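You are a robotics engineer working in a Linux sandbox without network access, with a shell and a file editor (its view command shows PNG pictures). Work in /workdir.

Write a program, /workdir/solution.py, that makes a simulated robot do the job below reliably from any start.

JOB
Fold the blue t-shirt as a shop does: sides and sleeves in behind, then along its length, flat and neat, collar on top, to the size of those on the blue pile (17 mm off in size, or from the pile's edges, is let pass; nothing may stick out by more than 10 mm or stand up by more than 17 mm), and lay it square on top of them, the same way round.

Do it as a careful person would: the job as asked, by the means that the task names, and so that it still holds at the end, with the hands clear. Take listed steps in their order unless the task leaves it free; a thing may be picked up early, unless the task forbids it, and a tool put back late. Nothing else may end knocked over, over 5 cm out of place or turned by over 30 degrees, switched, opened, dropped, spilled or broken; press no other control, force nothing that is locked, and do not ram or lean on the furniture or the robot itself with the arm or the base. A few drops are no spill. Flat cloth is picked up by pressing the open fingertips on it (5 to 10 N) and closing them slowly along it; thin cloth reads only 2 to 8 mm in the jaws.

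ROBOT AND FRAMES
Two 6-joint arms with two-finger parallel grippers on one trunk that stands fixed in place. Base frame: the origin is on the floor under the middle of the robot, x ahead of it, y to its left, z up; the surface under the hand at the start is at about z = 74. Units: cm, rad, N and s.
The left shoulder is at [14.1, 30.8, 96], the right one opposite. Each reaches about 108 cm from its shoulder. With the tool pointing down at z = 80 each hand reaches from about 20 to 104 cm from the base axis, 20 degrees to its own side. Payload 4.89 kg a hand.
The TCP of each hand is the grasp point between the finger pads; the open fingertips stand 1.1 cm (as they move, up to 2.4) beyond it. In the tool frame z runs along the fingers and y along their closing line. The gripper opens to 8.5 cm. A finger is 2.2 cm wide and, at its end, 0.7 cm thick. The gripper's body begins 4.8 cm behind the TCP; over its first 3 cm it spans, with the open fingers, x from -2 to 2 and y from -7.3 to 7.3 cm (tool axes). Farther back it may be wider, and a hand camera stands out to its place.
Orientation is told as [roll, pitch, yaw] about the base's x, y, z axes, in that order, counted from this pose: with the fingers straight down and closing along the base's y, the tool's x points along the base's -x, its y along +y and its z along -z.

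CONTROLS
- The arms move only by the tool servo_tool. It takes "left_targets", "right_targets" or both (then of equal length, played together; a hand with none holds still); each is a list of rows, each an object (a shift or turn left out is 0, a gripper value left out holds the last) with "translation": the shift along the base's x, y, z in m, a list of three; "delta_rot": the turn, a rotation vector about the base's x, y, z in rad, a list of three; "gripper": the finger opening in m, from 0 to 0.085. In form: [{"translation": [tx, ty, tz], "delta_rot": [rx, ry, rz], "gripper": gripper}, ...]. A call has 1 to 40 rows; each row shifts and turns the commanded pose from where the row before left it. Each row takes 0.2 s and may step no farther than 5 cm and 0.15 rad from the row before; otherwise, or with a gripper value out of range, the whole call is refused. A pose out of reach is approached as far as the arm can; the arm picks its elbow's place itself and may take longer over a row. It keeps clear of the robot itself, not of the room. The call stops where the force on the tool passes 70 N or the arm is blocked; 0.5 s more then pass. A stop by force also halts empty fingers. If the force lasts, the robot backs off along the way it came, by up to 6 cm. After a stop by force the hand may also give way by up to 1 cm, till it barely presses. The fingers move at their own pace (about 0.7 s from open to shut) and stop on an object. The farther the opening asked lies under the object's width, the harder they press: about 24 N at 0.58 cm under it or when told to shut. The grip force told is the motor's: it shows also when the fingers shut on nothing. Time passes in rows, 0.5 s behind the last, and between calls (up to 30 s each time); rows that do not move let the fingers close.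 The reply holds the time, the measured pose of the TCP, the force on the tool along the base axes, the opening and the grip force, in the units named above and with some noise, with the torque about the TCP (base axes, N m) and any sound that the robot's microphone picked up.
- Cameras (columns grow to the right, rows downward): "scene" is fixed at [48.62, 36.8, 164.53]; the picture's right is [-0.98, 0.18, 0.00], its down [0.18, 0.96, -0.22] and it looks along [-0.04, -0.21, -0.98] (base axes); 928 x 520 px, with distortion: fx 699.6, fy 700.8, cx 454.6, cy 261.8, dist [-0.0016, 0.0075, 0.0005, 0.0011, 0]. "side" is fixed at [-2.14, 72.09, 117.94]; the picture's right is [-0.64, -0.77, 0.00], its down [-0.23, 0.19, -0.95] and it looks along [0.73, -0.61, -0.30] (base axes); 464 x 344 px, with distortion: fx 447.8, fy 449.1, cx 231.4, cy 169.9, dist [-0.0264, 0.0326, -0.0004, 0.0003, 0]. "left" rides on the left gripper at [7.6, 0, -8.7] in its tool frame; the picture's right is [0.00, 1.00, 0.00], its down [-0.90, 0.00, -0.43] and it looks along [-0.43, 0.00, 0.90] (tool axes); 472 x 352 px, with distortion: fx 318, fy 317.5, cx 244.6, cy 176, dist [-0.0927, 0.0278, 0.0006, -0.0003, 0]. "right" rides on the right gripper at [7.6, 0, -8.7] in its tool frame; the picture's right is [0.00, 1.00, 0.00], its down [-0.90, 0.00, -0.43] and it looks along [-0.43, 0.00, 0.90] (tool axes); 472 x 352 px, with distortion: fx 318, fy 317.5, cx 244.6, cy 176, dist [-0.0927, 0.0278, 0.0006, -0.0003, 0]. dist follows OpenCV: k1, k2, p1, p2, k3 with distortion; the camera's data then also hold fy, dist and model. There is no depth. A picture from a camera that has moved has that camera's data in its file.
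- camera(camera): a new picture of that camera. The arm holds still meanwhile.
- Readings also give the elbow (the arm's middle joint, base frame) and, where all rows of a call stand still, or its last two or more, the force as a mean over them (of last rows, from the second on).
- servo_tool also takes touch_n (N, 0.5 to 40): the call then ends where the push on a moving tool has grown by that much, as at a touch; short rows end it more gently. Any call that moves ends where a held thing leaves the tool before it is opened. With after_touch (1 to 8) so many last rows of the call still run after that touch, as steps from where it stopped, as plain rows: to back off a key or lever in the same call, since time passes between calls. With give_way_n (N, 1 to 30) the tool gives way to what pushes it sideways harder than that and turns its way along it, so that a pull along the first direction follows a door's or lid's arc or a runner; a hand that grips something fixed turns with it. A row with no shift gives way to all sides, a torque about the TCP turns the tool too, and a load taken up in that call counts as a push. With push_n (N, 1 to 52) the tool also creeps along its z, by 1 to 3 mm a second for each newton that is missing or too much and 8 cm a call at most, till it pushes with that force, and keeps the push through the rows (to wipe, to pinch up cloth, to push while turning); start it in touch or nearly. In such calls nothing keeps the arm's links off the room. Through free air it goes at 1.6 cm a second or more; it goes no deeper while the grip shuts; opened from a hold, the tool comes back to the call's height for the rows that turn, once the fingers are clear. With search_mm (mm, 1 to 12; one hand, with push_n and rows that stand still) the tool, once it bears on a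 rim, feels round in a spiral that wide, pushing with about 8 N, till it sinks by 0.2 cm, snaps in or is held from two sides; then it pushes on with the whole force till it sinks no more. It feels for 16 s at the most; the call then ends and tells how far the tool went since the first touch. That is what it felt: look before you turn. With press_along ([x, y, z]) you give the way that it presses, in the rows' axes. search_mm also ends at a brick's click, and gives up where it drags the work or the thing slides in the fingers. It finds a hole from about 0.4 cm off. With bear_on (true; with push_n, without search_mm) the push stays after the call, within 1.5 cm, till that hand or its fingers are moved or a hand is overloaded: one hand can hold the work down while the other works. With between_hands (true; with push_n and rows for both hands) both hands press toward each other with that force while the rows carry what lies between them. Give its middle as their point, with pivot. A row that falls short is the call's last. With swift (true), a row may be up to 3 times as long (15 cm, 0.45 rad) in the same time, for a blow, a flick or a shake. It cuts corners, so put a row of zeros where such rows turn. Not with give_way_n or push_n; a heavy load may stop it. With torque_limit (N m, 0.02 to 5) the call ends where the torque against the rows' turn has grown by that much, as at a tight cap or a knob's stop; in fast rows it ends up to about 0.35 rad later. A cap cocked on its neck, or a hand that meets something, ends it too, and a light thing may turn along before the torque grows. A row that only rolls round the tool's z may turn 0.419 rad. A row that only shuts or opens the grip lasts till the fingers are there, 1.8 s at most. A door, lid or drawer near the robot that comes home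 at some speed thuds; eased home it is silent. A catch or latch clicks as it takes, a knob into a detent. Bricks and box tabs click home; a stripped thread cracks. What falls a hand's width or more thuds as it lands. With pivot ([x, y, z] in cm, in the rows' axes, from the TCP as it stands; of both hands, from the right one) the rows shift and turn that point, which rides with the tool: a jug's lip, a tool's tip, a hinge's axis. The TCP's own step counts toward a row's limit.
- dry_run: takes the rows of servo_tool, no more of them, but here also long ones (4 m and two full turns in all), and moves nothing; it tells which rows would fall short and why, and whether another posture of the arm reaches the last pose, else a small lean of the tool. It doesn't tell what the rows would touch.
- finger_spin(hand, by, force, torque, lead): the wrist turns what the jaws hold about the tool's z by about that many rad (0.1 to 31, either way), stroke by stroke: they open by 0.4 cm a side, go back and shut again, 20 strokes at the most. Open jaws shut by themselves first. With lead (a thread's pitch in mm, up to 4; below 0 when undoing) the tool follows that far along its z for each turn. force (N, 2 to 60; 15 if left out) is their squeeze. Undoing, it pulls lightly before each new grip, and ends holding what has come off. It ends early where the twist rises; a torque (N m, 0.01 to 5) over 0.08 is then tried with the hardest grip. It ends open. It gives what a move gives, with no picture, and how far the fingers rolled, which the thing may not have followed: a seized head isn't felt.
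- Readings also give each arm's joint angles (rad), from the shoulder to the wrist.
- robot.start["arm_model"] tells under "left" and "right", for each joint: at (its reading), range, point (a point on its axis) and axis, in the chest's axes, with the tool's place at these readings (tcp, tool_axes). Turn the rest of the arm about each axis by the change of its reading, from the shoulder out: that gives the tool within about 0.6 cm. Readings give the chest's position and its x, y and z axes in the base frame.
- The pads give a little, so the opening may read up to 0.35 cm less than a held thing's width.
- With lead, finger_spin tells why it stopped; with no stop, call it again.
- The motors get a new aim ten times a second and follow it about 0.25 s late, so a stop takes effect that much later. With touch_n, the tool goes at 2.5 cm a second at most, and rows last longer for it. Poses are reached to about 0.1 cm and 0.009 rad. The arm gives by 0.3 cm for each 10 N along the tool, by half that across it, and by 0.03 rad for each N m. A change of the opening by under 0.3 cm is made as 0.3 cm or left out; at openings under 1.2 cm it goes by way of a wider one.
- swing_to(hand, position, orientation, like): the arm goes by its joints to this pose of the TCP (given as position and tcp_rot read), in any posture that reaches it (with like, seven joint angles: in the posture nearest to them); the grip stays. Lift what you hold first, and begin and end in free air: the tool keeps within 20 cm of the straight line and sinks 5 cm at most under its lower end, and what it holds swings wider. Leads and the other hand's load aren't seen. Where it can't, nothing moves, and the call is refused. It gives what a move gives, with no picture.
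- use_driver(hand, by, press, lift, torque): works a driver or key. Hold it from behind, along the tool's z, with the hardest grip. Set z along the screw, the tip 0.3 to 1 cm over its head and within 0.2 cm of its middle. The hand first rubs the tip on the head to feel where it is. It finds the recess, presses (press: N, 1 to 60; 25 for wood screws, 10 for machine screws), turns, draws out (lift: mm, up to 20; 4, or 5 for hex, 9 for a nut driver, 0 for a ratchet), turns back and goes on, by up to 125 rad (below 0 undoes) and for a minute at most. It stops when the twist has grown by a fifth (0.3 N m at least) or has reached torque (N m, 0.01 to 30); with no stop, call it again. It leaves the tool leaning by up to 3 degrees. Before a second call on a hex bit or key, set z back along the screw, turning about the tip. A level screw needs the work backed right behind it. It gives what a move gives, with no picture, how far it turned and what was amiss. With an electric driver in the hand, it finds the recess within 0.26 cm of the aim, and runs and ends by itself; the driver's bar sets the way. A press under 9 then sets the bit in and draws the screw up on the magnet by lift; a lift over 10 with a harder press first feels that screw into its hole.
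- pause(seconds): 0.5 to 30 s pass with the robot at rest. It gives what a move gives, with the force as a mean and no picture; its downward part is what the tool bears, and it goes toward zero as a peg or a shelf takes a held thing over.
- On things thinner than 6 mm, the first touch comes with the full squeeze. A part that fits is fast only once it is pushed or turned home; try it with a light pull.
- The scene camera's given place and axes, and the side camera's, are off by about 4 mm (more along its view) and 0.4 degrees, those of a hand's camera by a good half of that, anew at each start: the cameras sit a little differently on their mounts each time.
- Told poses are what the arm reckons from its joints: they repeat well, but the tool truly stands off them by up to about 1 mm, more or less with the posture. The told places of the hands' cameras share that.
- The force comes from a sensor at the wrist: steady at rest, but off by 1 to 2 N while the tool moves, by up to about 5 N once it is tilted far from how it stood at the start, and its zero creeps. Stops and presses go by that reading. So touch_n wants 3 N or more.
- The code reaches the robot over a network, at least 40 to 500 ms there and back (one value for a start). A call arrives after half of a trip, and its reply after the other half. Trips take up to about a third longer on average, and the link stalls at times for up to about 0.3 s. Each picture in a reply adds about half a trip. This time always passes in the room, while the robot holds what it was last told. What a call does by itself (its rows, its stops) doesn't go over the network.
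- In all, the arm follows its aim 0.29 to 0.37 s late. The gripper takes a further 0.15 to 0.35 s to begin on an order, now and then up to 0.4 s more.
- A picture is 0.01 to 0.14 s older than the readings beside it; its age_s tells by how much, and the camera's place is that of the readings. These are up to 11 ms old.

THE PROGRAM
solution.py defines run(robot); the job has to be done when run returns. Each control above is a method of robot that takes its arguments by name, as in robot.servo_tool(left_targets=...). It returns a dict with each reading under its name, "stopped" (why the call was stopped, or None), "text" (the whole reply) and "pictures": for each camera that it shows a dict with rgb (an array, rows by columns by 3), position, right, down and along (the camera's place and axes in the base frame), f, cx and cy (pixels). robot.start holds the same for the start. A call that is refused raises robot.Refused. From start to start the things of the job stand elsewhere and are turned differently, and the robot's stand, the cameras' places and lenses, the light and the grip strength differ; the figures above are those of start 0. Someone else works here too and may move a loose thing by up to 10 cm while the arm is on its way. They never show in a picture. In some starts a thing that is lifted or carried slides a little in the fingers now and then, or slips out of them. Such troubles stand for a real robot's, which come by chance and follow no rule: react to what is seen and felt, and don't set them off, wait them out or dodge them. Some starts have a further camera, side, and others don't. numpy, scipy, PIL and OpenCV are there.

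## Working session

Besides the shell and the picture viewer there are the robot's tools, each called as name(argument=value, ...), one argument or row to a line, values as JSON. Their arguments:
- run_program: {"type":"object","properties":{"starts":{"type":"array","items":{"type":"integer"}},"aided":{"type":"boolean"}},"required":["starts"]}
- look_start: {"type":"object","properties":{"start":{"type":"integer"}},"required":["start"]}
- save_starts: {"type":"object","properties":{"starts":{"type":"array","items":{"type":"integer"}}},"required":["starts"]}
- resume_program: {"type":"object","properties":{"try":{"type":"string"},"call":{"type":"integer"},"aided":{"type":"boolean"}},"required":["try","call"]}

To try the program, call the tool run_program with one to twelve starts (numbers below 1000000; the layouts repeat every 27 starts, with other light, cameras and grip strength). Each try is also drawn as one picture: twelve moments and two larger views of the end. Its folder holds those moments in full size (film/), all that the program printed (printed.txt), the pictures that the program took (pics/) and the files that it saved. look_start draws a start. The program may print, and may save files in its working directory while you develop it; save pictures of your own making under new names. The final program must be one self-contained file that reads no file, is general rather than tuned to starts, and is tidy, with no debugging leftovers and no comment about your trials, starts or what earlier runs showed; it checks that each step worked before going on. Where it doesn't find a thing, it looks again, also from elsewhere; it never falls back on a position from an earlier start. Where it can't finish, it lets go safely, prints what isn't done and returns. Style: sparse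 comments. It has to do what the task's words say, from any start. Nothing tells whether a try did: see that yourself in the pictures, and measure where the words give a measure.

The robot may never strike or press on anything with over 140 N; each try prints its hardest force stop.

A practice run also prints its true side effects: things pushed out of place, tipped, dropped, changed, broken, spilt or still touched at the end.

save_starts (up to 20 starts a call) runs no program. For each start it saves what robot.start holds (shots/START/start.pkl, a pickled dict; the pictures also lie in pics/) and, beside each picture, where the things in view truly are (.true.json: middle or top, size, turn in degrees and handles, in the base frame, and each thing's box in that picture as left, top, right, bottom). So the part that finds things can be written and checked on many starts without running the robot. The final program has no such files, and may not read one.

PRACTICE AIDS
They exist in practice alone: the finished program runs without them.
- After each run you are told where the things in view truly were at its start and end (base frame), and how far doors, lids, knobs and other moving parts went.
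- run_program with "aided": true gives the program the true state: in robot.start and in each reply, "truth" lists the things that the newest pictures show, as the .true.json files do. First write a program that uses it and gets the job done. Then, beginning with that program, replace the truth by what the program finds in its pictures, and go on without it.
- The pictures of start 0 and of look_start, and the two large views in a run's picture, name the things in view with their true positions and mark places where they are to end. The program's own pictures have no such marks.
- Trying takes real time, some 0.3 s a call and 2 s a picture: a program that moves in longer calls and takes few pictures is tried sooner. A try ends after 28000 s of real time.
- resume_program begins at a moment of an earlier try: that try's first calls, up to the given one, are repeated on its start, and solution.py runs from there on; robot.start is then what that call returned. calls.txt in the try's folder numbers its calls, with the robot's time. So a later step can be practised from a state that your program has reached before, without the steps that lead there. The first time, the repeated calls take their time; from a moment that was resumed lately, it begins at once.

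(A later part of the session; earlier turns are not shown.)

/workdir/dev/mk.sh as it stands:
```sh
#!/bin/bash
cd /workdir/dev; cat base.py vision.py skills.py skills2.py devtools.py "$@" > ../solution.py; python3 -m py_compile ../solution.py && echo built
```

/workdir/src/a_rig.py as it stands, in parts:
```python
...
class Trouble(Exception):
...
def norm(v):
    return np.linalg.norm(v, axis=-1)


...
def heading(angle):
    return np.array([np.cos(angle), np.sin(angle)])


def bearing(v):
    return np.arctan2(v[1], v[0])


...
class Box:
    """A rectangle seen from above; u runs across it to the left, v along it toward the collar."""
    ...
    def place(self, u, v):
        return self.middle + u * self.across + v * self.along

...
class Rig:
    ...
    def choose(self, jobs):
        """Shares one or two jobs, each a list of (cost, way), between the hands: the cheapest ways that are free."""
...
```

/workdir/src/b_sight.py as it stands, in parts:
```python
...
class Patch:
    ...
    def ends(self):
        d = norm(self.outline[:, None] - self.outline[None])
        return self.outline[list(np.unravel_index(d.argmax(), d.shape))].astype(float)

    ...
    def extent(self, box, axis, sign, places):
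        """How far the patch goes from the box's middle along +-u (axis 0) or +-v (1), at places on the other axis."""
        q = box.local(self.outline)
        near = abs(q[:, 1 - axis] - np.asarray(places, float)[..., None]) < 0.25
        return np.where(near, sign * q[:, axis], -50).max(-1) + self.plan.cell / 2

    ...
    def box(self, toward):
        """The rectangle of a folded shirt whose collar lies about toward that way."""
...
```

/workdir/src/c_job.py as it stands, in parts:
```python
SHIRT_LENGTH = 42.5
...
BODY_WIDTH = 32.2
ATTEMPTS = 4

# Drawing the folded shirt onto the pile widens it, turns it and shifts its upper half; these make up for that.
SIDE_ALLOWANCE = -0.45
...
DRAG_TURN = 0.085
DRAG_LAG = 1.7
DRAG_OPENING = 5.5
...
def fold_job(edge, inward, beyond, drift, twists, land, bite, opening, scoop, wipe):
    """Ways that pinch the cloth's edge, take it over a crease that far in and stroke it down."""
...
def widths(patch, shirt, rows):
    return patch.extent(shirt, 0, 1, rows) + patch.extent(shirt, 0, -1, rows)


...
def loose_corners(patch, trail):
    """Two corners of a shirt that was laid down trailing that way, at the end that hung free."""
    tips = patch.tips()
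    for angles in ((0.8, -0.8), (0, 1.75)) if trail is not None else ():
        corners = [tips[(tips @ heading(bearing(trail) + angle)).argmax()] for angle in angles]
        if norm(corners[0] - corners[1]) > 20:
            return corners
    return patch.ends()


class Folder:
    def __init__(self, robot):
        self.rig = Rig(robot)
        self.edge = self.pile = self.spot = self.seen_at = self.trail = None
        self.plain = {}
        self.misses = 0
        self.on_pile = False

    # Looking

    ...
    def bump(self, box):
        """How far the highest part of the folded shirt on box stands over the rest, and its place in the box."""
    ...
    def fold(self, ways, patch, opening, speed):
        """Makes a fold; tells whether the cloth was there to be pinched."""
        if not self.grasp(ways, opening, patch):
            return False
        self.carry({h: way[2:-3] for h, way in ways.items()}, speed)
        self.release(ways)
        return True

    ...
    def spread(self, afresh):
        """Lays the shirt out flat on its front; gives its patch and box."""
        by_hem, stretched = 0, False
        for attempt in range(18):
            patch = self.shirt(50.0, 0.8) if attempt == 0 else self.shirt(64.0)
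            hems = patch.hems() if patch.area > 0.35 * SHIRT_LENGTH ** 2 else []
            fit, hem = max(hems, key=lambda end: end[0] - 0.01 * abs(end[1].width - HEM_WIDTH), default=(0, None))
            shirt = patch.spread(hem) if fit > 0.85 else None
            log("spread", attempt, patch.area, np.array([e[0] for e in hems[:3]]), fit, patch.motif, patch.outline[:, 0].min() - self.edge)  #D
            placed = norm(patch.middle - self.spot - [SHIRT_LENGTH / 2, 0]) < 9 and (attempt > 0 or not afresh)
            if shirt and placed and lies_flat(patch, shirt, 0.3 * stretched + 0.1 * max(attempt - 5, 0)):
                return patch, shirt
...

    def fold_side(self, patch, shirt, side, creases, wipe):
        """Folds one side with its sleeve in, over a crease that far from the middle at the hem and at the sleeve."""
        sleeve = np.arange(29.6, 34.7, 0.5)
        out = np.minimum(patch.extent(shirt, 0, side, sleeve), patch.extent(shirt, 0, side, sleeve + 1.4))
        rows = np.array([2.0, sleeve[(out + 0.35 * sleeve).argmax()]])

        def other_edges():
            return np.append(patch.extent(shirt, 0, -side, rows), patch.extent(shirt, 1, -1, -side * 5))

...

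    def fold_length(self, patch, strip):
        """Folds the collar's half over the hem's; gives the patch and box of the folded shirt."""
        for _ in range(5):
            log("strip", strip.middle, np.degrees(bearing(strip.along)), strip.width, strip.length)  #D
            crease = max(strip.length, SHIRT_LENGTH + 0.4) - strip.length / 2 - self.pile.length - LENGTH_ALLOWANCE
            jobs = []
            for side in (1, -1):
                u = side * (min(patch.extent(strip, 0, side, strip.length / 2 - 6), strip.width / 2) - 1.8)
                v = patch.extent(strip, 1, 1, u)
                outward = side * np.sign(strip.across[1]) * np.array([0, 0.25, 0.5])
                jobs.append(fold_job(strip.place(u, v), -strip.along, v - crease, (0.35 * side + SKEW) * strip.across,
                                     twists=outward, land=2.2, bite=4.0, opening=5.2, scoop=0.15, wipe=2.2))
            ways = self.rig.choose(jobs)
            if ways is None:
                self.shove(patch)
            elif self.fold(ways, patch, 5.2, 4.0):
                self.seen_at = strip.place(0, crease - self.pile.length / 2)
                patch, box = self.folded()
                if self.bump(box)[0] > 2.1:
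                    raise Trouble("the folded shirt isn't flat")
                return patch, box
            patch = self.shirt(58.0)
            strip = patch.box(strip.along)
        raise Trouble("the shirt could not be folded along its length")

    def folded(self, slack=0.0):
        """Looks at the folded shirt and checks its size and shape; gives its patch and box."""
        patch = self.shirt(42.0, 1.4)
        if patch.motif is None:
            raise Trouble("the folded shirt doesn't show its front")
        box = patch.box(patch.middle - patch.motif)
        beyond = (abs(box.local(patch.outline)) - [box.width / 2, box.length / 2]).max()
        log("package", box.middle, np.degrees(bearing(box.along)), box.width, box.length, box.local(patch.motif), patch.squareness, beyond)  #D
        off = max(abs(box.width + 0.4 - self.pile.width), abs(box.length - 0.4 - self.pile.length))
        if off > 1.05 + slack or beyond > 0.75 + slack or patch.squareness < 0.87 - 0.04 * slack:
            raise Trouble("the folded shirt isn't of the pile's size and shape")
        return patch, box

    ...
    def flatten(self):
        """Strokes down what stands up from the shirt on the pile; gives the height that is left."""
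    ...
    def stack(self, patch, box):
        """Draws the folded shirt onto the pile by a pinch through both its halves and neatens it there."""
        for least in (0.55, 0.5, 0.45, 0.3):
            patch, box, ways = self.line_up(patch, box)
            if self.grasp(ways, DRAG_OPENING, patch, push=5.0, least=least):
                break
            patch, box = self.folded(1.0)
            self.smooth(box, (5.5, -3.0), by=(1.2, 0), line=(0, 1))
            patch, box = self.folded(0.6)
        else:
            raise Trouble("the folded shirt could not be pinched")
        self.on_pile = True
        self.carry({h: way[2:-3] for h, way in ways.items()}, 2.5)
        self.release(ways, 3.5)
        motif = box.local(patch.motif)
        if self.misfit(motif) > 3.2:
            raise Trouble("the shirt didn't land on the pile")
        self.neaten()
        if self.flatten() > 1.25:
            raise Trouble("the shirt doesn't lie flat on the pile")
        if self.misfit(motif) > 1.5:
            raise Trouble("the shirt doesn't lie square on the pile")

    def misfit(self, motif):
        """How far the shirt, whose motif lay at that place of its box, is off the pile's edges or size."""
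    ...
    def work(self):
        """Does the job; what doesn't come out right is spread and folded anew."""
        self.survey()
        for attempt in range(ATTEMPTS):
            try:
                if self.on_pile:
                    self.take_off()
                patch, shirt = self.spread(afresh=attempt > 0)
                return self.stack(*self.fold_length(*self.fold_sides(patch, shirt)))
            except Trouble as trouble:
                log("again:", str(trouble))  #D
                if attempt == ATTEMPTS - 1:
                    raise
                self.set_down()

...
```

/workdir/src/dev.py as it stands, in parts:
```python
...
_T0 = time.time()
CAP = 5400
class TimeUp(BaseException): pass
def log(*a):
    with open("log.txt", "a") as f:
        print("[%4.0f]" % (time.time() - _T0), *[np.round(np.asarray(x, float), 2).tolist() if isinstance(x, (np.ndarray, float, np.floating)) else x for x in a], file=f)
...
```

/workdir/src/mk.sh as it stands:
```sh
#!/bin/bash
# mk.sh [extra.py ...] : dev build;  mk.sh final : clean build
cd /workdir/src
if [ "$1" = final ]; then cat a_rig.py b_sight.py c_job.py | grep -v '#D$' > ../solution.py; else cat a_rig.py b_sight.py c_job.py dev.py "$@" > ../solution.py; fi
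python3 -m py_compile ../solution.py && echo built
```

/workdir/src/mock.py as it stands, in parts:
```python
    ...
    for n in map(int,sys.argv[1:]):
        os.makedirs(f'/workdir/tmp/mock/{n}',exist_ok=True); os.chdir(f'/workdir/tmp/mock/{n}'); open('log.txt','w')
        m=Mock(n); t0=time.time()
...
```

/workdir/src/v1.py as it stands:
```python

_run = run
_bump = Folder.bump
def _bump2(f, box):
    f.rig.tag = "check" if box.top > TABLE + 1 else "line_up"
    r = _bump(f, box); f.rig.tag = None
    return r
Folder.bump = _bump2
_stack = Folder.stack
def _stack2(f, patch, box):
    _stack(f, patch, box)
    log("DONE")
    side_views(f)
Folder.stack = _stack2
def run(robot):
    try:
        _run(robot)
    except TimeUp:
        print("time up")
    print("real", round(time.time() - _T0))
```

```bash
cd /workdir && cat tmp/ed.py && cat > tmp/e24.py <<'E'
import sys; sys.path.insert(0,'/workdir/tmp')
p='/workdir/src/c_job.py'; s=open(p).read()
def rep(a,b):
    global s
    assert s.count(a)==1,(s.count(a),a); s=s.replace(a,b)
def between(a,b,new):
    global s
    i=s.index(a); j=s.index(b,i); s=s[:i]+new+s[j:]
rep("DRAG_LAG = 1.7","DRAG_LAG = 2.2")
rep("""    tips = patch.tips()
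    for angles in ((0.8, -0.8), (0, 1.75)) if trail is not None else ():
        corners = [tips[(tips @ heading(bearing(trail) + angle)).argmax()] for angle in angles]
        if norm(corners[0] - corners[1]) > 20:
            return corners
    return patch.ends()
""","""    if trail is not None:
        tips = patch.tips()
        free = tips[tips @ trail > (tips @ trail).min() + 6]
        for among, angles in ((free, (0.8, -0.8)), (tips, (0, 1.75))):
            corners = [among[(among @ heading(bearing(trail) + angle)).argmax()] for angle in angles]
            if norm(corners[0] - corners[1]) > 20:
                return corners
    return patch.ends()
""")
rep("""        self.misses = 0
        self.on_pile = False
""","""        self.misses = 0
        self.slack = 0.0
        self.on_pile = False
""")
rep("""        by_hem, stretched = 0, False
""","""        by_hem, stretched, self.misses = 0, False, 2 * afresh
""")
between("    def fold_side(self","    def fold_length(self",'''    def in_place(self, patch, shirt, side):
        """Looks at the shirt again and checks that its hem and that side lie as they did in patch."""
        self.seen_at = shirt.place(0, SHIRT_LENGTH / 2)
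        now = self.shirt(58.0)
        edges = [np.append(p.extent(shirt, 0, side, [4, 20]), p.extent(shirt, 1, -1, side * 5)) for p in (patch, now)]
        log("kept", edges[1] - edges[0])  #D
        if abs(edges[1] - edges[0]).max() > 2.2 + self.slack:
            raise Trouble("the shirt didn't stay in its place while it was folded")
        return now

    def fold_sleeves(self, patch, shirt):
        """Folds the sleeves onto the back, where the sides will wrap them so that they can't swing out."""
        creases = {side: np.clip(patch.extent(shirt, 0, side, SLEEVE_ROW) - 4.6, 14.2, 16.6) for side in (1, -1)}
        for attempt in range(5):
            beyond = {side: patch.extent(shirt, 0, side, SLEEVE_ROW) - crease for side, crease in creases.items()}
            log("sleeves", np.array(list(creases.values())), np.array(list(beyond.values())))  #D
            opening = 2.8 + 0.5 * attempt
            jobs = [fold_job(shirt.place(side * (creases[side] + b), SLEEVE_ROW), -side * shirt.across, b, 0,
                             FOLD_TWISTS, land=1.4, bite=1.8 + 0.2 * attempt, opening=opening, scoop=0.1, wipe=1.7)
                    for side, b in beyond.items() if b >= 3.2]
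            if not jobs:
                return patch
            ways = self.rig.choose(jobs) or self.rig.choose(jobs[:1])
            if ways is None:
                raise Trouble("the hands can't reach the sleeves")
            self.fold(ways, patch, opening, 3.0)
            patch = self.in_place(patch, shirt, 1)
        raise Trouble("a sleeve could not be folded in")

    def fold_side(self, patch, shirt, side, creases):
        """Folds one side in, over a crease that far from the middle at the hem and at the sleeve."""
        sleeve = np.arange(29.6, 34.7, 0.5)
        out = np.minimum(patch.extent(shirt, 0, side, sleeve), patch.extent(shirt, 0, side, sleeve + 1.4))
        rows = np.array([2.0, sleeve[(out + 0.35 * sleeve).argmax()]])
        for attempt in range(5):
            beyond = patch.extent(shirt, 0, side, rows) - creases
            log("beyond", side, beyond, rows)  #D
            if beyond.max() < 3:
                return patch
            opening = 2.8 + 0.7 * attempt
            ways = self.rig.choose([
                fold_job(shirt.place(side * (crease + b), v), -side * shirt.across, b, drift * shirt.along, FOLD_TWISTS,
                         land=1.3 + thick, bite=1.8 + 0.4 * attempt, opening=opening, scoop=0.1, wipe=1.8 + thick)
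                for v, crease, b, drift, thick in zip(rows, creases, beyond, (-0.35, 0.35), (0, 0.5)) if b >= 3])
            if ways is None:
                raise Trouble("the hands can't reach the shirt's side")
            self.fold(ways, patch, opening, 3.0)
            patch = self.in_place(patch, shirt, -side)
        raise Trouble("a side of the shirt could not be folded in")

    def fold_sides(self, patch, shirt):
        """Folds the sleeves, the left side and the right one in, so that the strip narrows a little toward the hem."""
        half = self.pile.width / 2 + SIDE_ALLOWANCE
        patch = self.fold_sleeves(patch, shirt)
        patch = self.fold_side(patch, shirt, 1, half - np.array([0.6, 0.1]))
        rows = np.linspace(0.07, 0.82, 30) * SHIRT_LENGTH
        slope, shift = np.polyfit(rows, patch.extent(shirt, 0, 1, rows) - half + 0.1, 1)
        log("first crease", slope, shift)  #D
        shirt = Box(shirt.place(shift, 0), shirt.along + slope * shirt.across)
        patch = self.fold_side(patch, shirt, -1, half - np.array([1.15, 0.5]))
        strip = patch.box(shirt.along)
        rows = np.linspace(-15, 15, 7)
        log("widths", widths(patch, strip, rows))  #D
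        if abs(widths(patch, strip, rows) - 2 * half - 0.03 * rows).max() > 1.7 + self.slack:
            raise Trouble("the sides were not folded in evenly")
        return patch, strip

''')
rep("ATTEMPTS = 4\n","SLEEVE_ROW = 32.0\nFOLD_TWISTS = (0, 0.25, -0.25, 0.5, -0.5)\nATTEMPTS = 4\n")
rep("if self.bump(box)[0] > 2.1:","if self.bump(box)[0] > 2.1 + self.slack:")
rep("""        if off > 1.05 + slack or beyond > 0.75 + slack or patch.squareness < 0.87 - 0.04 * slack:""",
"""        slack += self.slack
        if off > 1.3 + slack or beyond > 0.75 + slack or patch.squareness < 0.865 - 0.04 * slack:""")
rep("if self.flatten() > 1.25:","if self.flatten() > 1.3 + self.slack / 2:")
rep("if self.misfit(motif) > 1.5:","if self.misfit(motif) > 1.6 + self.slack / 2:")
rep("""            try:
                if self.on_pile:""","""            self.slack = 0.2 * attempt
            self.slack += DEV_SLACK  #D
            try:
                if self.on_pile:""")
open(p,'w').write(s)
E
python3 tmp/e24.py && sed -i 's/^CAP = 5400/CAP = 3300\nDEV_SLACK = 2.0/' src/dev.py && cat src/mock.py | head -110
```

```text
class Ed:
    def __init__(s,p): s.p='/workdir/src/'+p; s.s=open(s.p).read()
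    def rep(s,a,b,all=False):
        assert a in s.s,a
        s.s=s.s.replace(a,b) if all else s.s.replace(a,b,1)
    def between(s,a,b,new):
        i=s.s.index(a); j=s.s.index(b,i); s.s=s.s[:i]+new+s.s[j:]
    def __enter__(s): return s
    def __exit__(s,t,*a):
        if t is None: open(s.p,'w').write(s.s)
import pickle,json,glob,sys,os,time,numpy as np,cv2
from scipy.spatial.transform import Rotation as Rot
sys.path.insert(0,'/workdir')
import solution as S
EDGE={0:29,1:39,2:54,3:24,4:39,5:34,6:34,7:29,8:29,9:19,10:29,11:34,12:24,13:49,14:19,15:24,16:19,17:34,18:39,19:34,20:34,21:34,22:29,23:39,24:34,25:24,26:44}
HALF=[(16,0),(16,24.8),(16.5,25.2),(20,24.7),(23.2,33),(15,37.8),(8.3,40),(5.5,41.4),(3.9,42.7),(0,42)]
FLAT=np.array(HALF+[(-u,v) for u,v in HALF[::-1]])
_d=pickle.load(open('/workdir/runs/006_start4/p002.pkl','rb'))
_P=S.Plan(_d['pic'],S.unhidden(_d['pic'],S.finger_blocks(_d['pose'],8.5)),(63.6,10.2),74.8)
HEAP=min(_P.patches(),key=lambda p:S.norm(p.middle-(63.6,10.2))).outline[::4]-(63.6,10.2)
class Mock:
    mock=1
    class Refused(Exception): pass
    def __init__(s,n):
        s.n=n; s.start=pickle.load(open(f'/workdir/shots/{n}/start.pkl','rb'))
        T={}
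        for f in glob.glob(f'/workdir/shots/{n}/pics/*.true.json'):
            for t in json.load(open(f))['things']: T[(t['name'],tuple(t['centre']))]=t
        truth=list(T.values()); s.r=dict(s.start); s.rig=S.Rig(s); s.t=0; s.warn=[]
        s.pose={h:s.rig.pose(h) for h in S.HANDS}; s.open={h:8.5 for h in S.HANDS}
        t=[t for t in truth if t['name']=='blue t-shirt'][0]
        s.box=S.Box(t['centre'][:2],(1,0)); s.poly=HEAP[:,::-1]; s.motif=None; s.z=74.8
        pile=[t for t in truth if t['name']!='blue t-shirt'] or [dict(centre=[57,76,79],yaw=-80)]
        t=max(pile,key=lambda t:t['centre'][2]); s.pile=S.Box(t['centre'][:2],S.heading(np.radians(t['yaw']+90)),18.3,22.1,80.2)
        s.rig.pile=S.Box(s.pile.middle,s.pile.along,18.9,22.9,80.2); s.rig.wall=EDGE[n%27]+70
        s.pics=dict(s.start['pictures']); s.calls=0; s.minclear=99; s.stage=''
    def reply(s):
        r=dict(s.r); r['stopped']=None; r['text']=''; r['time']=s.t; r['pictures']={}
        for h in S.HANDS:
            r[h+'_position']=np.round(s.pose[h][0],2).tolist(); r[h+'_tcp_rot']=Rot.from_matrix(s.pose[h][1]@S.DOWN).as_euler('xyz').tolist(); r[h+'_opening']=max(s.open[h],0.6)
        return r
    def servo_tool(s,left_targets=None,right_targets=None,**o):
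        s.calls+=1
        rows={h:t for h,t in zip(S.HANDS,(left_targets,right_targets)) if t}
        n=len(next(iter(rows.values()))); assert 1<=n<=40 and all(len(x)==n for x in rows.values())
        if 'touch_n' in o and len(rows)==2: n=min(n,6)
        bad=False
        for i in range(n):
            for h,t in rows.items():
                d=np.array(t[i].get('translation',[0,0,0]))*100; w=np.array(t[i].get('delta_rot',[0,0,0]),float)
                assert np.linalg.norm(d)<=5 and np.linalg.norm(w)<=.15,(d,w)
                if 'gripper' in t[i]: assert 0<=t[i]['gripper']<=0.085; s.open[h]=t[i]['gripper']*100
                s.pose[h]=(s.pose[h][0]+d,Rot.from_rotvec(w).as_matrix()@s.pose[h][1])
            B=[s.rig.balls(h,s.pose[h]) for h in S.HANDS]
            c=-100 if any(b is None for b in B) else S.gap(*B)
            if c>-50: s.minclear=min(s.minclear,c)
            if c<0 and not bad:
                bad=True; s.warn.append((s.stage,s.calls,i,round(float(c),1),[(h[0],np.round(s.pose[h][0]).tolist(),np.round(s.pose[h][1][:,2],2).tolist(),'reach' if s.rig.arm[h].balls(*s.pose[h]) is None else '') for h,b in zip(S.HANDS,B) if c>-50 or b is None]))
            s.t+=.2
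            if 'touch_n' in o and len(rows)==1 and all(s.pose[h][0][2]-S.tip_length(s.open[h])<75 for h in rows): 
                r=s.reply(); r['stopped']='touch'; return r
        s.t+=.8
        return s.reply()
    def camera(s,camera):
        s.calls+=1; s.t+=.4
        pic=dict(s.pics[camera])
        p,R=s.pose[camera]; A=R@S.CAMERA_AXES; pic.update(position=p+R@S.CAMERA_AT,right=A[:,0],down=A[:,1],along=A[:,2])
        im=np.full(pic['rgb'].shape,60,np.uint8)
        def fill(P,z,col):
            P=np.vstack([np.linspace(a,b,12 if len(P)<30 else 2) for a,b in zip(P,np.roll(P,-1,0))]); uv=S.project(pic,np.c_[P,np.full(len(P),z)])
            uv=uv[uv[:,0]>-9000]
            if len(uv): cv2.fillPoly(im,[(uv*16).astype(np.int32)],col,cv2.LINE_AA,4)
        e=EDGE[s.n%27]
        for y in range(-150,130,20):
            for x in range(0,80,20): fill(np.array([[e+x,y],[e+x+20.3,y],[e+x+20.3,y+20.3],[e+x,y+20.3]],float),74,(150,148,135))
        disc=lambda c: np.array([c+3.2*S.heading(a) for a in np.arange(0,6.28,.5)])
        for z in (74.5,76.5,79.2): fill(s.pile.corners(-.2*(z<79)),z,(45,85,150))
        fill(disc(s.pile.place(0,-3.2)),79.5,(230,170,40))
        fill(s.box.place(s.poly[:,:1],s.poly[:,1:]),s.z,(45,85,150))
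        if s.motif is not None: fill(disc(s.box.place(*s.motif)),s.z+1,(230,170,40))
        pic['rgb']=im; r=s.reply(); r['pictures']={camera:pic}; return r
def after(name,fn):
    old=getattr(S.Folder,name)
    def new(f,*a,**k):
        m=f.rig.robot; prev=m.stage; m.stage=name; r=old(f,*a,**k); m.stage=prev
        if fn: fn(f,m,*a,**k)
        return r
    setattr(S.Folder,name,new)
def lay(f,m,way,*a,**k):
    m.z=74.4
    if way>0: m.box=S.Box(f.spot+[7,-6],S.heading(.45)); m.poly=FLAT*[.92,1]
    else: m.box=S.Box(f.spot,(1,0.01)); m.poly=FLAT.copy()
    m.folds=0
def stroke(f,m,*a,**k):
    m.folds+=1
    if m.folds<3:
        m.poly=np.vstack([np.linspace(a,b,6) for a,b in zip(m.poly,np.roll(m.poly,-1,0))]); s=(3-2*m.folds); m.poly[:,0]=s*np.minimum(s*m.poly[:,0],8.7)
    else:
        m.box=S.Box(m.box.place(0,8.5),-m.box.along); m.poly=S.Box((0,0),(1,0),18.0,22.6).corners()[:,::-1]; m.motif=(0,-3); m.z=75.4
def slide(f,m,box,path,turn=0,**k):
    m.box=S.Box(m.box.middle+path[-1]-box.middle,S.heading(S.bearing(m.box.along)+turn)); m.slides=getattr(m,'slides',0)+1
def release(f,m,ways,*a,**k):
    if next(iter(ways.values()))[-2][0][2]>82 and len(ways)==1: m.box=m.pile; m.z=81.6; m.motif=(0,-3.2)
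after('hang_and_lay',lay); after('fold',stroke); after('slide',slide); after('release',release)
for n in ('grasp','look'): after(n,None)
_rel=S.relief
S.relief=lambda views,box,**k:(np.array([1.,2,8]),np.array([1.,2,-3]),np.array([1.,1.,2.]))
if __name__=='__main__':
    for n in map(int,sys.argv[1:]):
        os.makedirs(f'/workdir/tmp/mock/{n}',exist_ok=True); os.chdir(f'/workdir/tmp/mock/{n}'); open('log.txt','w')
        m=Mock(n); t0=time.time()
        try: S.run(m)
        except Exception as e:
            import traceback; traceback.print_exc(limit=-3)
        print(n,'t=%.0f'%m.t,'calls',m.calls,'cpu %.0f'%(time.time()-t0),'clear %.1f'%m.minclear,'slides',getattr(m,'slides',0),*m.warn,flush=True)
```

```bash
cd /workdir && python3 - <<'E'
p='src/mock.py'; s=open(p).read()
s=s.replace("""    m.folds=0
def stroke(f,m,*a,**k):
    m.folds+=1
    if m.folds<3:""","""    m.folds=-1
def stroke(f,m,ways,*a,**k):
    m.folds+=1
    if m.folds==0:
        if len(ways)<2: m.warn.append('one sleeve')
        m.poly=np.vstack([np.linspace(a,b,4) for a,b in zip(m.poly,np.roll(m.poly,-1,0))]); m.poly[:,0]=np.clip(m.poly[:,0],-16.7,16.7)
    elif m.folds<3:""")
open(p,'w').write(s)
E
src/mk.sh v1.py && (timeout 550 python3 src/mock.py 0 2 3 9 13 15 2>&1 | cut -c1-400 & timeout 550 python3 src/mock.py 6 14 16 18 23 26 2>&1 | cut -c1-400; wait); grep -v "^\[....\] #" tmp/mock/2/log.txt | cut -c1-200 | head -40
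```

```text
built
real 8
0 t=359 calls 192 cpu 8 clear 3.9 slides 2 ('', 114, 5, -100.0, [('l', [46.0, 88.0, 80.0], [-0.0, -0.0, -1.0], '')]) ('', 116, 5, -100.0, [('l', [48.0, 67.0, 80.0], [-0.0, -0.0, -1.0], '')])
real 17
2 t=359 calls 199 cpu 9 clear 2.0 slides 2 ('', 127, 5, -100.0, [('l', [86.0, 50.0, 80.0], [0.0, 0.0, -1.0], '')])
real 29
3 t=355 calls 192 cpu 12 clear 3.9 slides 2 ('', 114, 5, -100.0, [('l', [58.0, 78.0, 80.0], [0.0, 0.0, -1.0], '')]) ('', 116, 5, -100.0, [('l', [48.0, 58.0, 80.0], [-0.0, 0.0, -1.0], '')])
real 37
9 t=359 calls 192 cpu 9 clear 3.9 slides 2 ('', 114, 5, -100.0, [('l', [44.0, 95.0, 80.0], [-0.0, -0.0, -1.0], '')]) ('', 116, 5, -100.0, [('l', [43.0, 74.0, 80.0], [0.0, -0.0, -1.0], '')])
real 46
13 t=362 calls 200 cpu 8 clear 3.1 slides 2 ('', 124, 5, -100.0, [('l', [71.0, 45.0, 80.0], [-0.0, -0.0, -1.0], '')]) ('', 126, 5, -100.0, [('l', [64.0, 24.0, 80.0], [0.0, 0.0, -1.0], '')])
real 55
15 t=358 calls 190 cpu 9 clear 2.9 slides 2 ('', 114, 5, -100.0, [('l', [39.0, 33.0, 80.0], [0.0, 0.0, -1.0], '')]) ('', 116, 5, -100.0, [('l', [37.0, 11.0, 80.0], [0.0, 0.0, -1.0], '')])
real 8
6 t=350 calls 190 cpu 8 clear 3.9 slides 2 ('', 114, 5, -100.0, [('l', [59.0, 47.0, 80.0], [0.0, -0.0, -1.0], '')]) ('', 116, 5, -100.0, [('l', [52.0, 26.0, 80.0], [0.0, -0.0, -1.0], '')])
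real 19
14 t=353 calls 190 cpu 10 clear 3.9 slides 2 ('', 114, 5, -100.0, [('l', [44.0, 83.0, 80.0], [-0.0, 0.0, -1.0], '')]) ('', 116, 5, -100.0, [('l', [53.0, 64.0, 80.0], [0.0, -0.0, -1.0], '')])
real 30
16 t=355 calls 190 cpu 11 clear 3.9 slides 2 ('', 114, 5, -100.0, [('l', [36.0, 76.0, 80.0], [-0.0, -0.0, -1.0], '')]) ('', 116, 5, -100.0, [('l', [44.0, 56.0, 80.0], [-0.0, -0.0, -1.0], '')])
real 39
18 t=362 calls 195 cpu 9 clear 2.1 slides 2 ('', 117, 5, -100.0, [('l', [56.0, 84.0, 80.0], [0.0, 0.0, -1.0], '')]) ('', 119, 5, -100.0, [('l', [53.0, 63.0, 80.0], [0.0, 0.0, -1.0], '')])
real 47
23 t=352 calls 190 cpu 8 clear 2.2 slides 2 ('', 114, 5, -100.0, [('l', [54.0, 63.0, 80.0], [-0.0, 0.0, -1.0], '')]) ('', 116, 5, -100.0, [('l', [65.0, 44.0, 80.0], [0.0, 0.0, -1.0], '')])
real 56
26 t=352 calls 190 cpu 9 clear 2.1 slides 2 ('', 114, 5, -100.0, [('l', [68.0, 54.0, 80.0], [0.0, -0.0, -1.0], '')]) ('', 116, 5, -100.0, [('l', [66.0, 33.0, 80.0], [0.0, 0.0, -1.0], '')])
[   8] survey [[0.3, 54.0], [0.3, 54.0]] [([75.0, -6.0], 201, False, False, 0.73)]
[   8] survey [[0.3, 54.0], [0.3, 54.0], [0.0, 52.8], [0.0, 52.8]] [([75.0, -6.0], 201, False, False, 0.73), ([91.0, 40.0], 443, True, True, 0.99), ([79.0, -7.0], 298, True, False, 0.73), ([92.0, 36.0
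[   9] pile [91.21, 39.89] 5.99 18.9 22.86 80.19 [-0.01, -3.25]
[   9] edge, spot 54.0 [56.5, 0.0]
[   9] spread 0 332.12 [] 0 None 15.63
[   9] changed 0.01 2116
[   9] span 27.98 1 False
[  10] spread 1 1318.56 [0.95, 0.82, 0.82] 0.95 None 3.11
[  10] flat? [2.39, 2.39, 2.39, 2.39, 2.39, 2.39, 2.48] 43.06 [0.92, 0.95, 1.01, 1.01, 0.95, 0.91] [21.46, 21.5] 1318.56
[  10] changed 0.01 2377
[  10] stretch 29.84 29.82 1.89 True
[  10] spread 2 1317.88 [0.95, 0.82, 0.81] 0.95 None 3.12
[  10] flat? [2.39, 2.39, 2.39, 2.39, 2.39, 2.39, 2.48] 42.98 [0.92, 0.95, 1.0, 1.01, 0.95, 0.91] [21.46, 21.32] 1317.88
[  11] changed 0.02 2151
[  11] span 29.01 -1 True
[  11] spread 3 1427.56 [0.96, 0.82, 0.82] 0.96 None 2.35
[  11] flat? [-0.01, -0.01, -0.01, -0.01, -0.01, -0.01, -0.01] 42.87 [0.92, 0.96, 1.01, 1.01, 0.96, 0.92] [23.09, 23.32] 1427.56
[  11] sleeves [16.6, 16.6] [6.1, 6.51]
[  12] changed 0.02 2073
[  12] kept [0.04, 0.04, 0.07]
[  12] sleeves [16.6, 16.6] [0.14, 0.26]
[  12] beyond 1 [7.79, 7.81] [2.0, 34.6]
[  13] changed 0.01 2276
[  13] kept [0.0, 0.0, 0.0]
[  13] beyond 1 [0.39, -0.19] [2.0, 34.6]
[  13] first crease -0.0 -0.05
[  13] beyond -1 [8.11, 8.23] [2.0, 34.6]
[  13] changed 0.02 2271
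[  14] kept [0.08, 0.08, -0.0]
[  14] beyond -1 [0.84, 0.16] [2.0, 34.6]
[  14] widths [17.6, 17.6, 17.6, 17.6, 17.6, 17.6, 17.6]
[  14] strip [77.87, 0.2] 0.66 17.61 42.94
[  14] changed 0.02 2344
[  14] package [64.92, 0.06] -179.51 18.2 22.88 [-0.03, -3.19] 1.0 0.03
[  14] bump 1.0 -73.0 8.0 -3.0 4
[  15] off stage -12.27 -27.06 -3.13 27.05
[  15] slide left 1.22 [64.92, 0.06] [79.37, 6.95] -3.13
[  15] package [79.54, 6.97] 1.25 18.21 22.87 [-0.09, -2.95] 1.0 0.02
[  15] off stage -5.64 -12.31 -0.0 27.05
[  15] slide left -0.05 [79.54, 6.97] [91.74, 12.85] -0.0
```

```bash
cd /workdir && cp src/c_job.py dev/c_job_024.py
```

```text
(no output)
```

run_program(
  starts=[165,178,185,168,191,180,195,187,166,172,164,173],
  aided=true,
)

```text
start 165: the program ran to its end; ended at 499 s after 181 calls; force stops 0; side effects: none; picture: runs/024_start165/film.png
truly, at the start (base frame, cm): blue t-shirt middle [54.9, 31.4, 76.6], its own corners (two of the hem, then the upper outer ends) [[56.8, 31.0, 74.1], [52.6, 36.2, 74.1], [49.9, 39.5, 74.5], [62.5, 25.1, 74.1]], the middle of its top edge [53.3, 42.8, 74.1], 24% lying open; folded blue t-shirt middle [57.2, 65.9, 79.2], turned -116.0 degrees; folded blue t-shirt middle [57.0, 65.5, 77.1], turned -114.0 degrees; folded blue t-shirt middle [57.7, 65.9, 75.0], turned -117.0 degrees
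truly, at the end (base frame, cm): blue t-shirt middle [55.2, 0.1, 74.9], its own corners (two of the hem, then the upper outer ends) [[34.8, -3.4, 74.2], [36.3, 4.3, 74.2], [61.7, 8.3, 74.1], [68.1, 0.6, 75.7]], the middle of its top edge [73.6, 4.2, 75.0], 70% lying open
time up
real 3307

start 178: the program ran to its end; ended at 323 s after 136 calls; force stops 0; side effects: none; picture: runs/024_start178/film.png
truly, at the start (base frame, cm): blue t-shirt middle [52.4, 33.1, 76.6], its own corners (two of the hem, then the upper outer ends) [[54.3, 32.7, 74.1], [50.1, 37.9, 74.1], [47.5, 41.2, 74.5], [60.0, 26.7, 74.1]], the middle of its top edge [50.9, 44.5, 74.1], 24% lying open; folded blue t-shirt middle [44.2, 68.0, 79.2], turned -67.0 degrees; folded blue t-shirt middle [44.9, 67.1, 77.1], turned -66.0 degrees; folded blue t-shirt middle [45.2, 68.1, 75.0], turned -69.0 degrees
truly, at the end (base frame, cm): blue t-shirt middle [44.0, 68.0, 81.5], its own corners (two of the hem, then the upper outer ends) [[49.9, 73.7, 81.5], [51.4, 70.0, 81.3], [49.1, 59.9, 80.1], [42.2, 75.5, 81.4]], the middle of its top edge [55.4, 71.0, 80.4], 29% lying open; folded blue t-shirt middle [44.2, 68.0, 79.2], turned -68.0 degrees; folded blue t-shirt middle [44.9, 67.1, 77.1], turned -67.0 degrees; folded blue t-shirt middle [45.2, 68.1, 75.0], turned -69.0 degrees
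real 2340

start 185: the program ran to its end; ended at 297 s after 140 calls; force stops 0; side effects: none; picture: runs/024_start185/film.png
truly, at the start (base frame, cm): blue t-shirt middle [66.1, 26.0, 76.6], its own corners (two of the hem, then the upper outer ends) [[67.7, 24.8, 74.1], [66.0, 31.3, 74.1], [64.9, 35.4, 74.5], [70.4, 17.0, 74.1]], the middle of its top edge [69.3, 37.0, 74.1], 24% lying open; folded blue t-shirt middle [63.5, 55.6, 79.2], turned -61.0 degrees; folded blue t-shirt middle [64.1, 54.7, 77.1], turned -60.0 degrees; folded blue t-shirt middle [64.3, 55.5, 75.0], turned -62.0 degrees
truly, at the end (base frame, cm): blue t-shirt middle [62.0, 55.7, 81.5], its own corners (two of the hem, then the upper outer ends) [[68.7, 61.9, 81.3], [70.6, 56.9, 81.3], [66.6, 51.8, 82.0], [60.0, 62.1, 81.1]], the middle of its top edge [71.9, 61.0, 80.4], 27% lying open; folded blue t-shirt middle [63.4, 56.2, 79.2], turned -62.0 degrees; folded blue t-shirt middle [64.1, 54.7, 77.1], turned -60.0 degrees; folded blue t-shirt middle [64.3, 55.4, 75.0], turned -62.0 degrees
real 1995

start 168: the program ran to its end; ended at 316 s after 144 calls; force stops 0; side effects: none; picture: runs/024_start168/film.png
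truly, at the start (base frame, cm): blue t-shirt middle [62.9, -6.8, 76.6], its own corners (two of the hem, then the upper outer ends) [[64.5, -7.8, 74.1], [62.3, -1.5, 74.1], [60.8, 2.5, 74.5], [68.0, -15.3, 74.1]], the middle of its top edge [65.1, 4.5, 74.1], 24% lying open; folded blue t-shirt middle [59.5, 34.8, 79.2], turned -108.0 degrees; folded blue t-shirt middle [59.5, 33.8, 77.1], turned -107.0 degrees; folded blue t-shirt middle [60.2, 34.4, 75.0], turned -110.0 degrees
truly, at the end (base frame, cm): blue t-shirt middle [58.3, 34.3, 81.5], its own corners (two of the hem, then the upper outer ends) [[67.4, 34.8, 81.7], [65.1, 30.6, 81.3], [63.1, 25.6, 82.0], [61.6, 38.2, 81.1]], the middle of its top edge [69.7, 31.3, 80.4], 28% lying open; folded blue t-shirt middle [59.6, 35.1, 79.2], turned -109.0 degrees; folded blue t-shirt middle [59.4, 33.6, 77.1], turned -107.0 degrees; folded blue t-shirt middle [60.1, 34.2, 75.0], turned -110.0 degrees
real 2125

start 191: the program ran to its end; ended at 308 s after 149 calls; force stops 0; side effects: none; picture: runs/024_start191/film.png
truly, at the start (base frame, cm): blue t-shirt middle [81.1, -6.3, 76.6], its own corners (two of the hem, then the upper outer ends) [[82.7, -7.3, 74.1], [80.5, -1.0, 74.1], [79.0, 2.9, 74.5], [86.2, -14.8, 74.1]], the middle of its top edge [83.2, 5.0, 74.1], 24% lying open
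truly, at the end (base frame, cm): blue t-shirt middle [89.6, 40.3, 81.5], its own corners (two of the hem, then the upper outer ends) [[97.0, 41.2, 81.8], [96.2, 38.6, 81.9], [93.6, 34.3, 82.5], [93.5, 45.7, 82.2]], the middle of its top edge [99.3, 41.8, 80.4], 27% lying open
real 2144

start 180: the program ran to its end; ended at 505 s after 230 calls; force stops 0; side effects: none; picture: runs/024_start180/film.png
truly, at the start (base frame, cm): blue t-shirt middle [70.9, 36.4, 76.6], its own corners (two of the hem, then the upper outer ends) [[72.8, 36.5, 74.1], [67.3, 40.4, 74.1], [63.9, 42.8, 74.5], [80.0, 32.4, 74.1]], the middle of its top edge [66.2, 46.9, 74.1], 24% lying open; folded blue t-shirt middle [58.6, 72.9, 79.2], turned -99.0 degrees; folded blue t-shirt middle [58.8, 71.6, 77.1], turned -98.0 degrees; folded blue t-shirt middle [59.4, 72.0, 75.0], turned -101.0 degrees
truly, at the end (base frame, cm): blue t-shirt middle [72.0, 1.4, 74.4], its own corners (two of the hem, then the upper outer ends) [[63.5, 26.3, 74.2], [90.8, 18.3, 75.2], [89.9, -16.7, 74.8], [46.9, -0.8, 74.5]], the middle of its top edge [66.1, -17.2, 74.2], 95% lying open
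time up
real 3304

start 195: the program ran to its end; ended at 368 s after 164 calls; force stops 0; side effects: none; picture: runs/024_start195/film.png
truly, at the start (base frame, cm): blue t-shirt middle [62.9, -6.8, 76.6], its own corners (two of the hem, then the upper outer ends) [[64.5, -7.8, 74.1], [62.3, -1.5, 74.1], [60.8, 2.5, 74.5], [68.0, -15.3, 74.1]], the middle of its top edge [65.1, 4.5, 74.1], 24% lying open; folded blue t-shirt middle [59.5, 34.8, 79.2], turned -108.0 degrees; folded blue t-shirt middle [59.5, 33.8, 77.1], turned -107.0 degrees; folded blue t-shirt middle [60.2, 34.4, 75.0], turned -110.0 degrees
truly, at the end (base frame, cm): blue t-shirt middle [58.8, 35.5, 81.5], its own corners (two of the hem, then the upper outer ends) [[67.7, 35.8, 80.9], [66.1, 31.3, 81.7], [61.0, 31.3, 81.1], [63.7, 37.8, 81.1]], the middle of its top edge [69.5, 30.3, 80.4], 28% lying open; folded blue t-shirt middle [59.6, 35.1, 79.2], turned -109.0 degrees; folded blue t-shirt middle [59.5, 33.8, 77.1], turned -107.0 degrees; folded blue t-shirt middle [60.2, 34.4, 75.0], turned -110.0 degrees
real 2403

start 187: the program ran to its end; ended at 542 s after 221 calls; force stops 0; side effects: kids tee is still touched; picture: runs/024_start187/film.png
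truly, at the start (base frame, cm): blue t-shirt middle [54.5, 33.0, 76.6], its own corners (two of the hem, then the upper outer ends) [[56.2, 32.2, 74.1], [53.0, 38.1, 74.1], [51.0, 41.8, 74.5], [60.8, 25.3, 74.1]], the middle of its top edge [54.9, 44.5, 74.1], 24% lying open; folded blue t-shirt middle [49.4, 72.5, 79.2], turned -116.0 degrees; folded blue t-shirt middle [49.3, 72.1, 77.1], turned -115.0 degrees; folded blue t-shirt middle [50.0, 72.4, 75.0], turned -118.0 degrees
truly, at the end (base frame, cm): blue t-shirt middle [70.0, -1.9, 75.4], its own corners (two of the hem, then the upper outer ends) [[78.8, 0.2, 75.4], [78.0, -3.3, 75.2], [73.2, -2.4, 75.1], [67.0, 3.9, 74.9]], the middle of its top edge [78.2, 0.5, 77.2], 24% lying open
time up
real 3336

start 166: the program ran to its end; ended at 321 s after 154 calls; force stops 0; side effects: none; picture: runs/024_start166/film.png
truly, at the start (base frame, cm): blue t-shirt middle [63.6, 10.2, 76.6], its own corners (two of the hem, then the upper outer ends) [[65.3, 9.6, 74.1], [61.8, 15.3, 74.1], [59.6, 18.8, 74.5], [70.3, 3.0, 74.1]], the middle of its top edge [63.3, 21.7, 74.1], 24% lying open; folded blue t-shirt middle [68.2, 47.5, 79.2], turned -92.0 degrees; folded blue t-shirt middle [68.5, 46.8, 77.1], turned -91.0 degrees; folded blue t-shirt middle [69.1, 47.2, 75.0], turned -93.0 degrees
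truly, at the end (base frame, cm): blue t-shirt middle [66.7, 47.9, 81.4], its own corners (two of the hem, then the upper outer ends) [[75.9, 50.4, 81.5], [74.8, 45.7, 81.5], [69.4, 43.3, 81.1], [64.8, 55.6, 81.2]], the middle of its top edge [78.2, 49.1, 80.4], 29% lying open; folded blue t-shirt middle [68.2, 47.9, 79.2], turned -93.0 degrees; folded blue t-shirt middle [68.6, 46.7, 77.1], turned -91.0 degrees
real 2076

start 172: the program ran to its end; ended at 364 s after 153 calls; force stops 0; side effects: none; picture: runs/024_start172/film.png
truly, at the start (base frame, cm): blue t-shirt middle [55.8, 33.8, 76.6], its own corners (two of the hem, then the upper outer ends) [[57.2, 32.5, 74.1], [56.3, 39.2, 74.1], [55.7, 43.3, 74.5], [59.0, 24.5, 74.1]], the middle of its top edge [60.3, 44.4, 74.1], 24% lying open
truly, at the end (base frame, cm): blue t-shirt middle [61.8, 73.7, 81.4], its own corners (two of the hem, then the upper outer ends) [[69.8, 77.3, 81.7], [69.4, 71.2, 81.2], [64.7, 69.1, 82.4], [62.1, 78.6, 81.1]], the middle of its top edge [73.6, 74.9, 80.4], 30% lying open
real 2378

start 164: the program ran to its end; ended at 432 s after 185 calls; force stops 0; side effects: none; picture: runs/024_start164/film.png
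truly, at the start (base frame, cm): blue t-shirt middle [81.1, -6.3, 76.6], its own corners (two of the hem, then the upper outer ends) [[82.7, -7.3, 74.1], [80.5, -1.0, 74.1], [79.0, 3.0, 74.5], [86.2, -14.7, 74.1]], the middle of its top edge [83.2, 5.0, 74.1], 24% lying open; folded blue t-shirt middle [90.9, 39.9, 79.2], turned -84.0 degrees; folded blue t-shirt middle [91.5, 39.8, 77.1], turned -82.0 degrees; folded blue t-shirt middle [92.0, 40.3, 75.0], turned -85.0 degrees
truly, at the end (base frame, cm): blue t-shirt middle [89.9, 39.5, 81.4], its own corners (two of the hem, then the upper outer ends) [[97.6, 42.7, 80.7], [96.2, 35.8, 81.7], [95.4, 36.1, 81.5], [94.1, 44.8, 81.8]], the middle of its top edge [101.8, 41.7, 80.4], 30% lying open
real 2717

start 173: the program ran to its end; ended at 377 s after 172 calls; force stops 0; side effects: none; picture: runs/024_start173/film.png
truly, at the start (base frame, cm): blue t-shirt middle [53.5, 35.8, 76.6], its own corners (two of the hem, then the upper outer ends) [[54.9, 34.4, 74.1], [54.0, 41.1, 74.1], [53.5, 45.3, 74.5], [56.6, 26.4, 74.1]], the middle of its top edge [58.1, 46.3, 74.1], 24% lying open; folded blue t-shirt middle [52.1, 73.4, 79.2], turned -105.0 degrees; folded blue t-shirt middle [52.2, 72.2, 77.1], turned -104.0 degrees; folded blue t-shirt middle [52.9, 72.8, 75.0], turned -106.0 degrees
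truly, at the end (base frame, cm): blue t-shirt middle [51.3, 75.1, 81.4], its own corners (two of the hem, then the upper outer ends) [[60.9, 75.3, 81.3], [58.3, 69.6, 81.0], [54.3, 65.8, 82.4], [54.8, 74.4, 80.9]], the middle of its top edge [62.4, 71.3, 80.4], 29% lying open; folded blue t-shirt middle [52.4, 74.0, 79.2], turned -107.0 degrees; folded blue t-shirt middle [52.2, 72.2, 77.1], turned -104.0 degrees
real 2263
```

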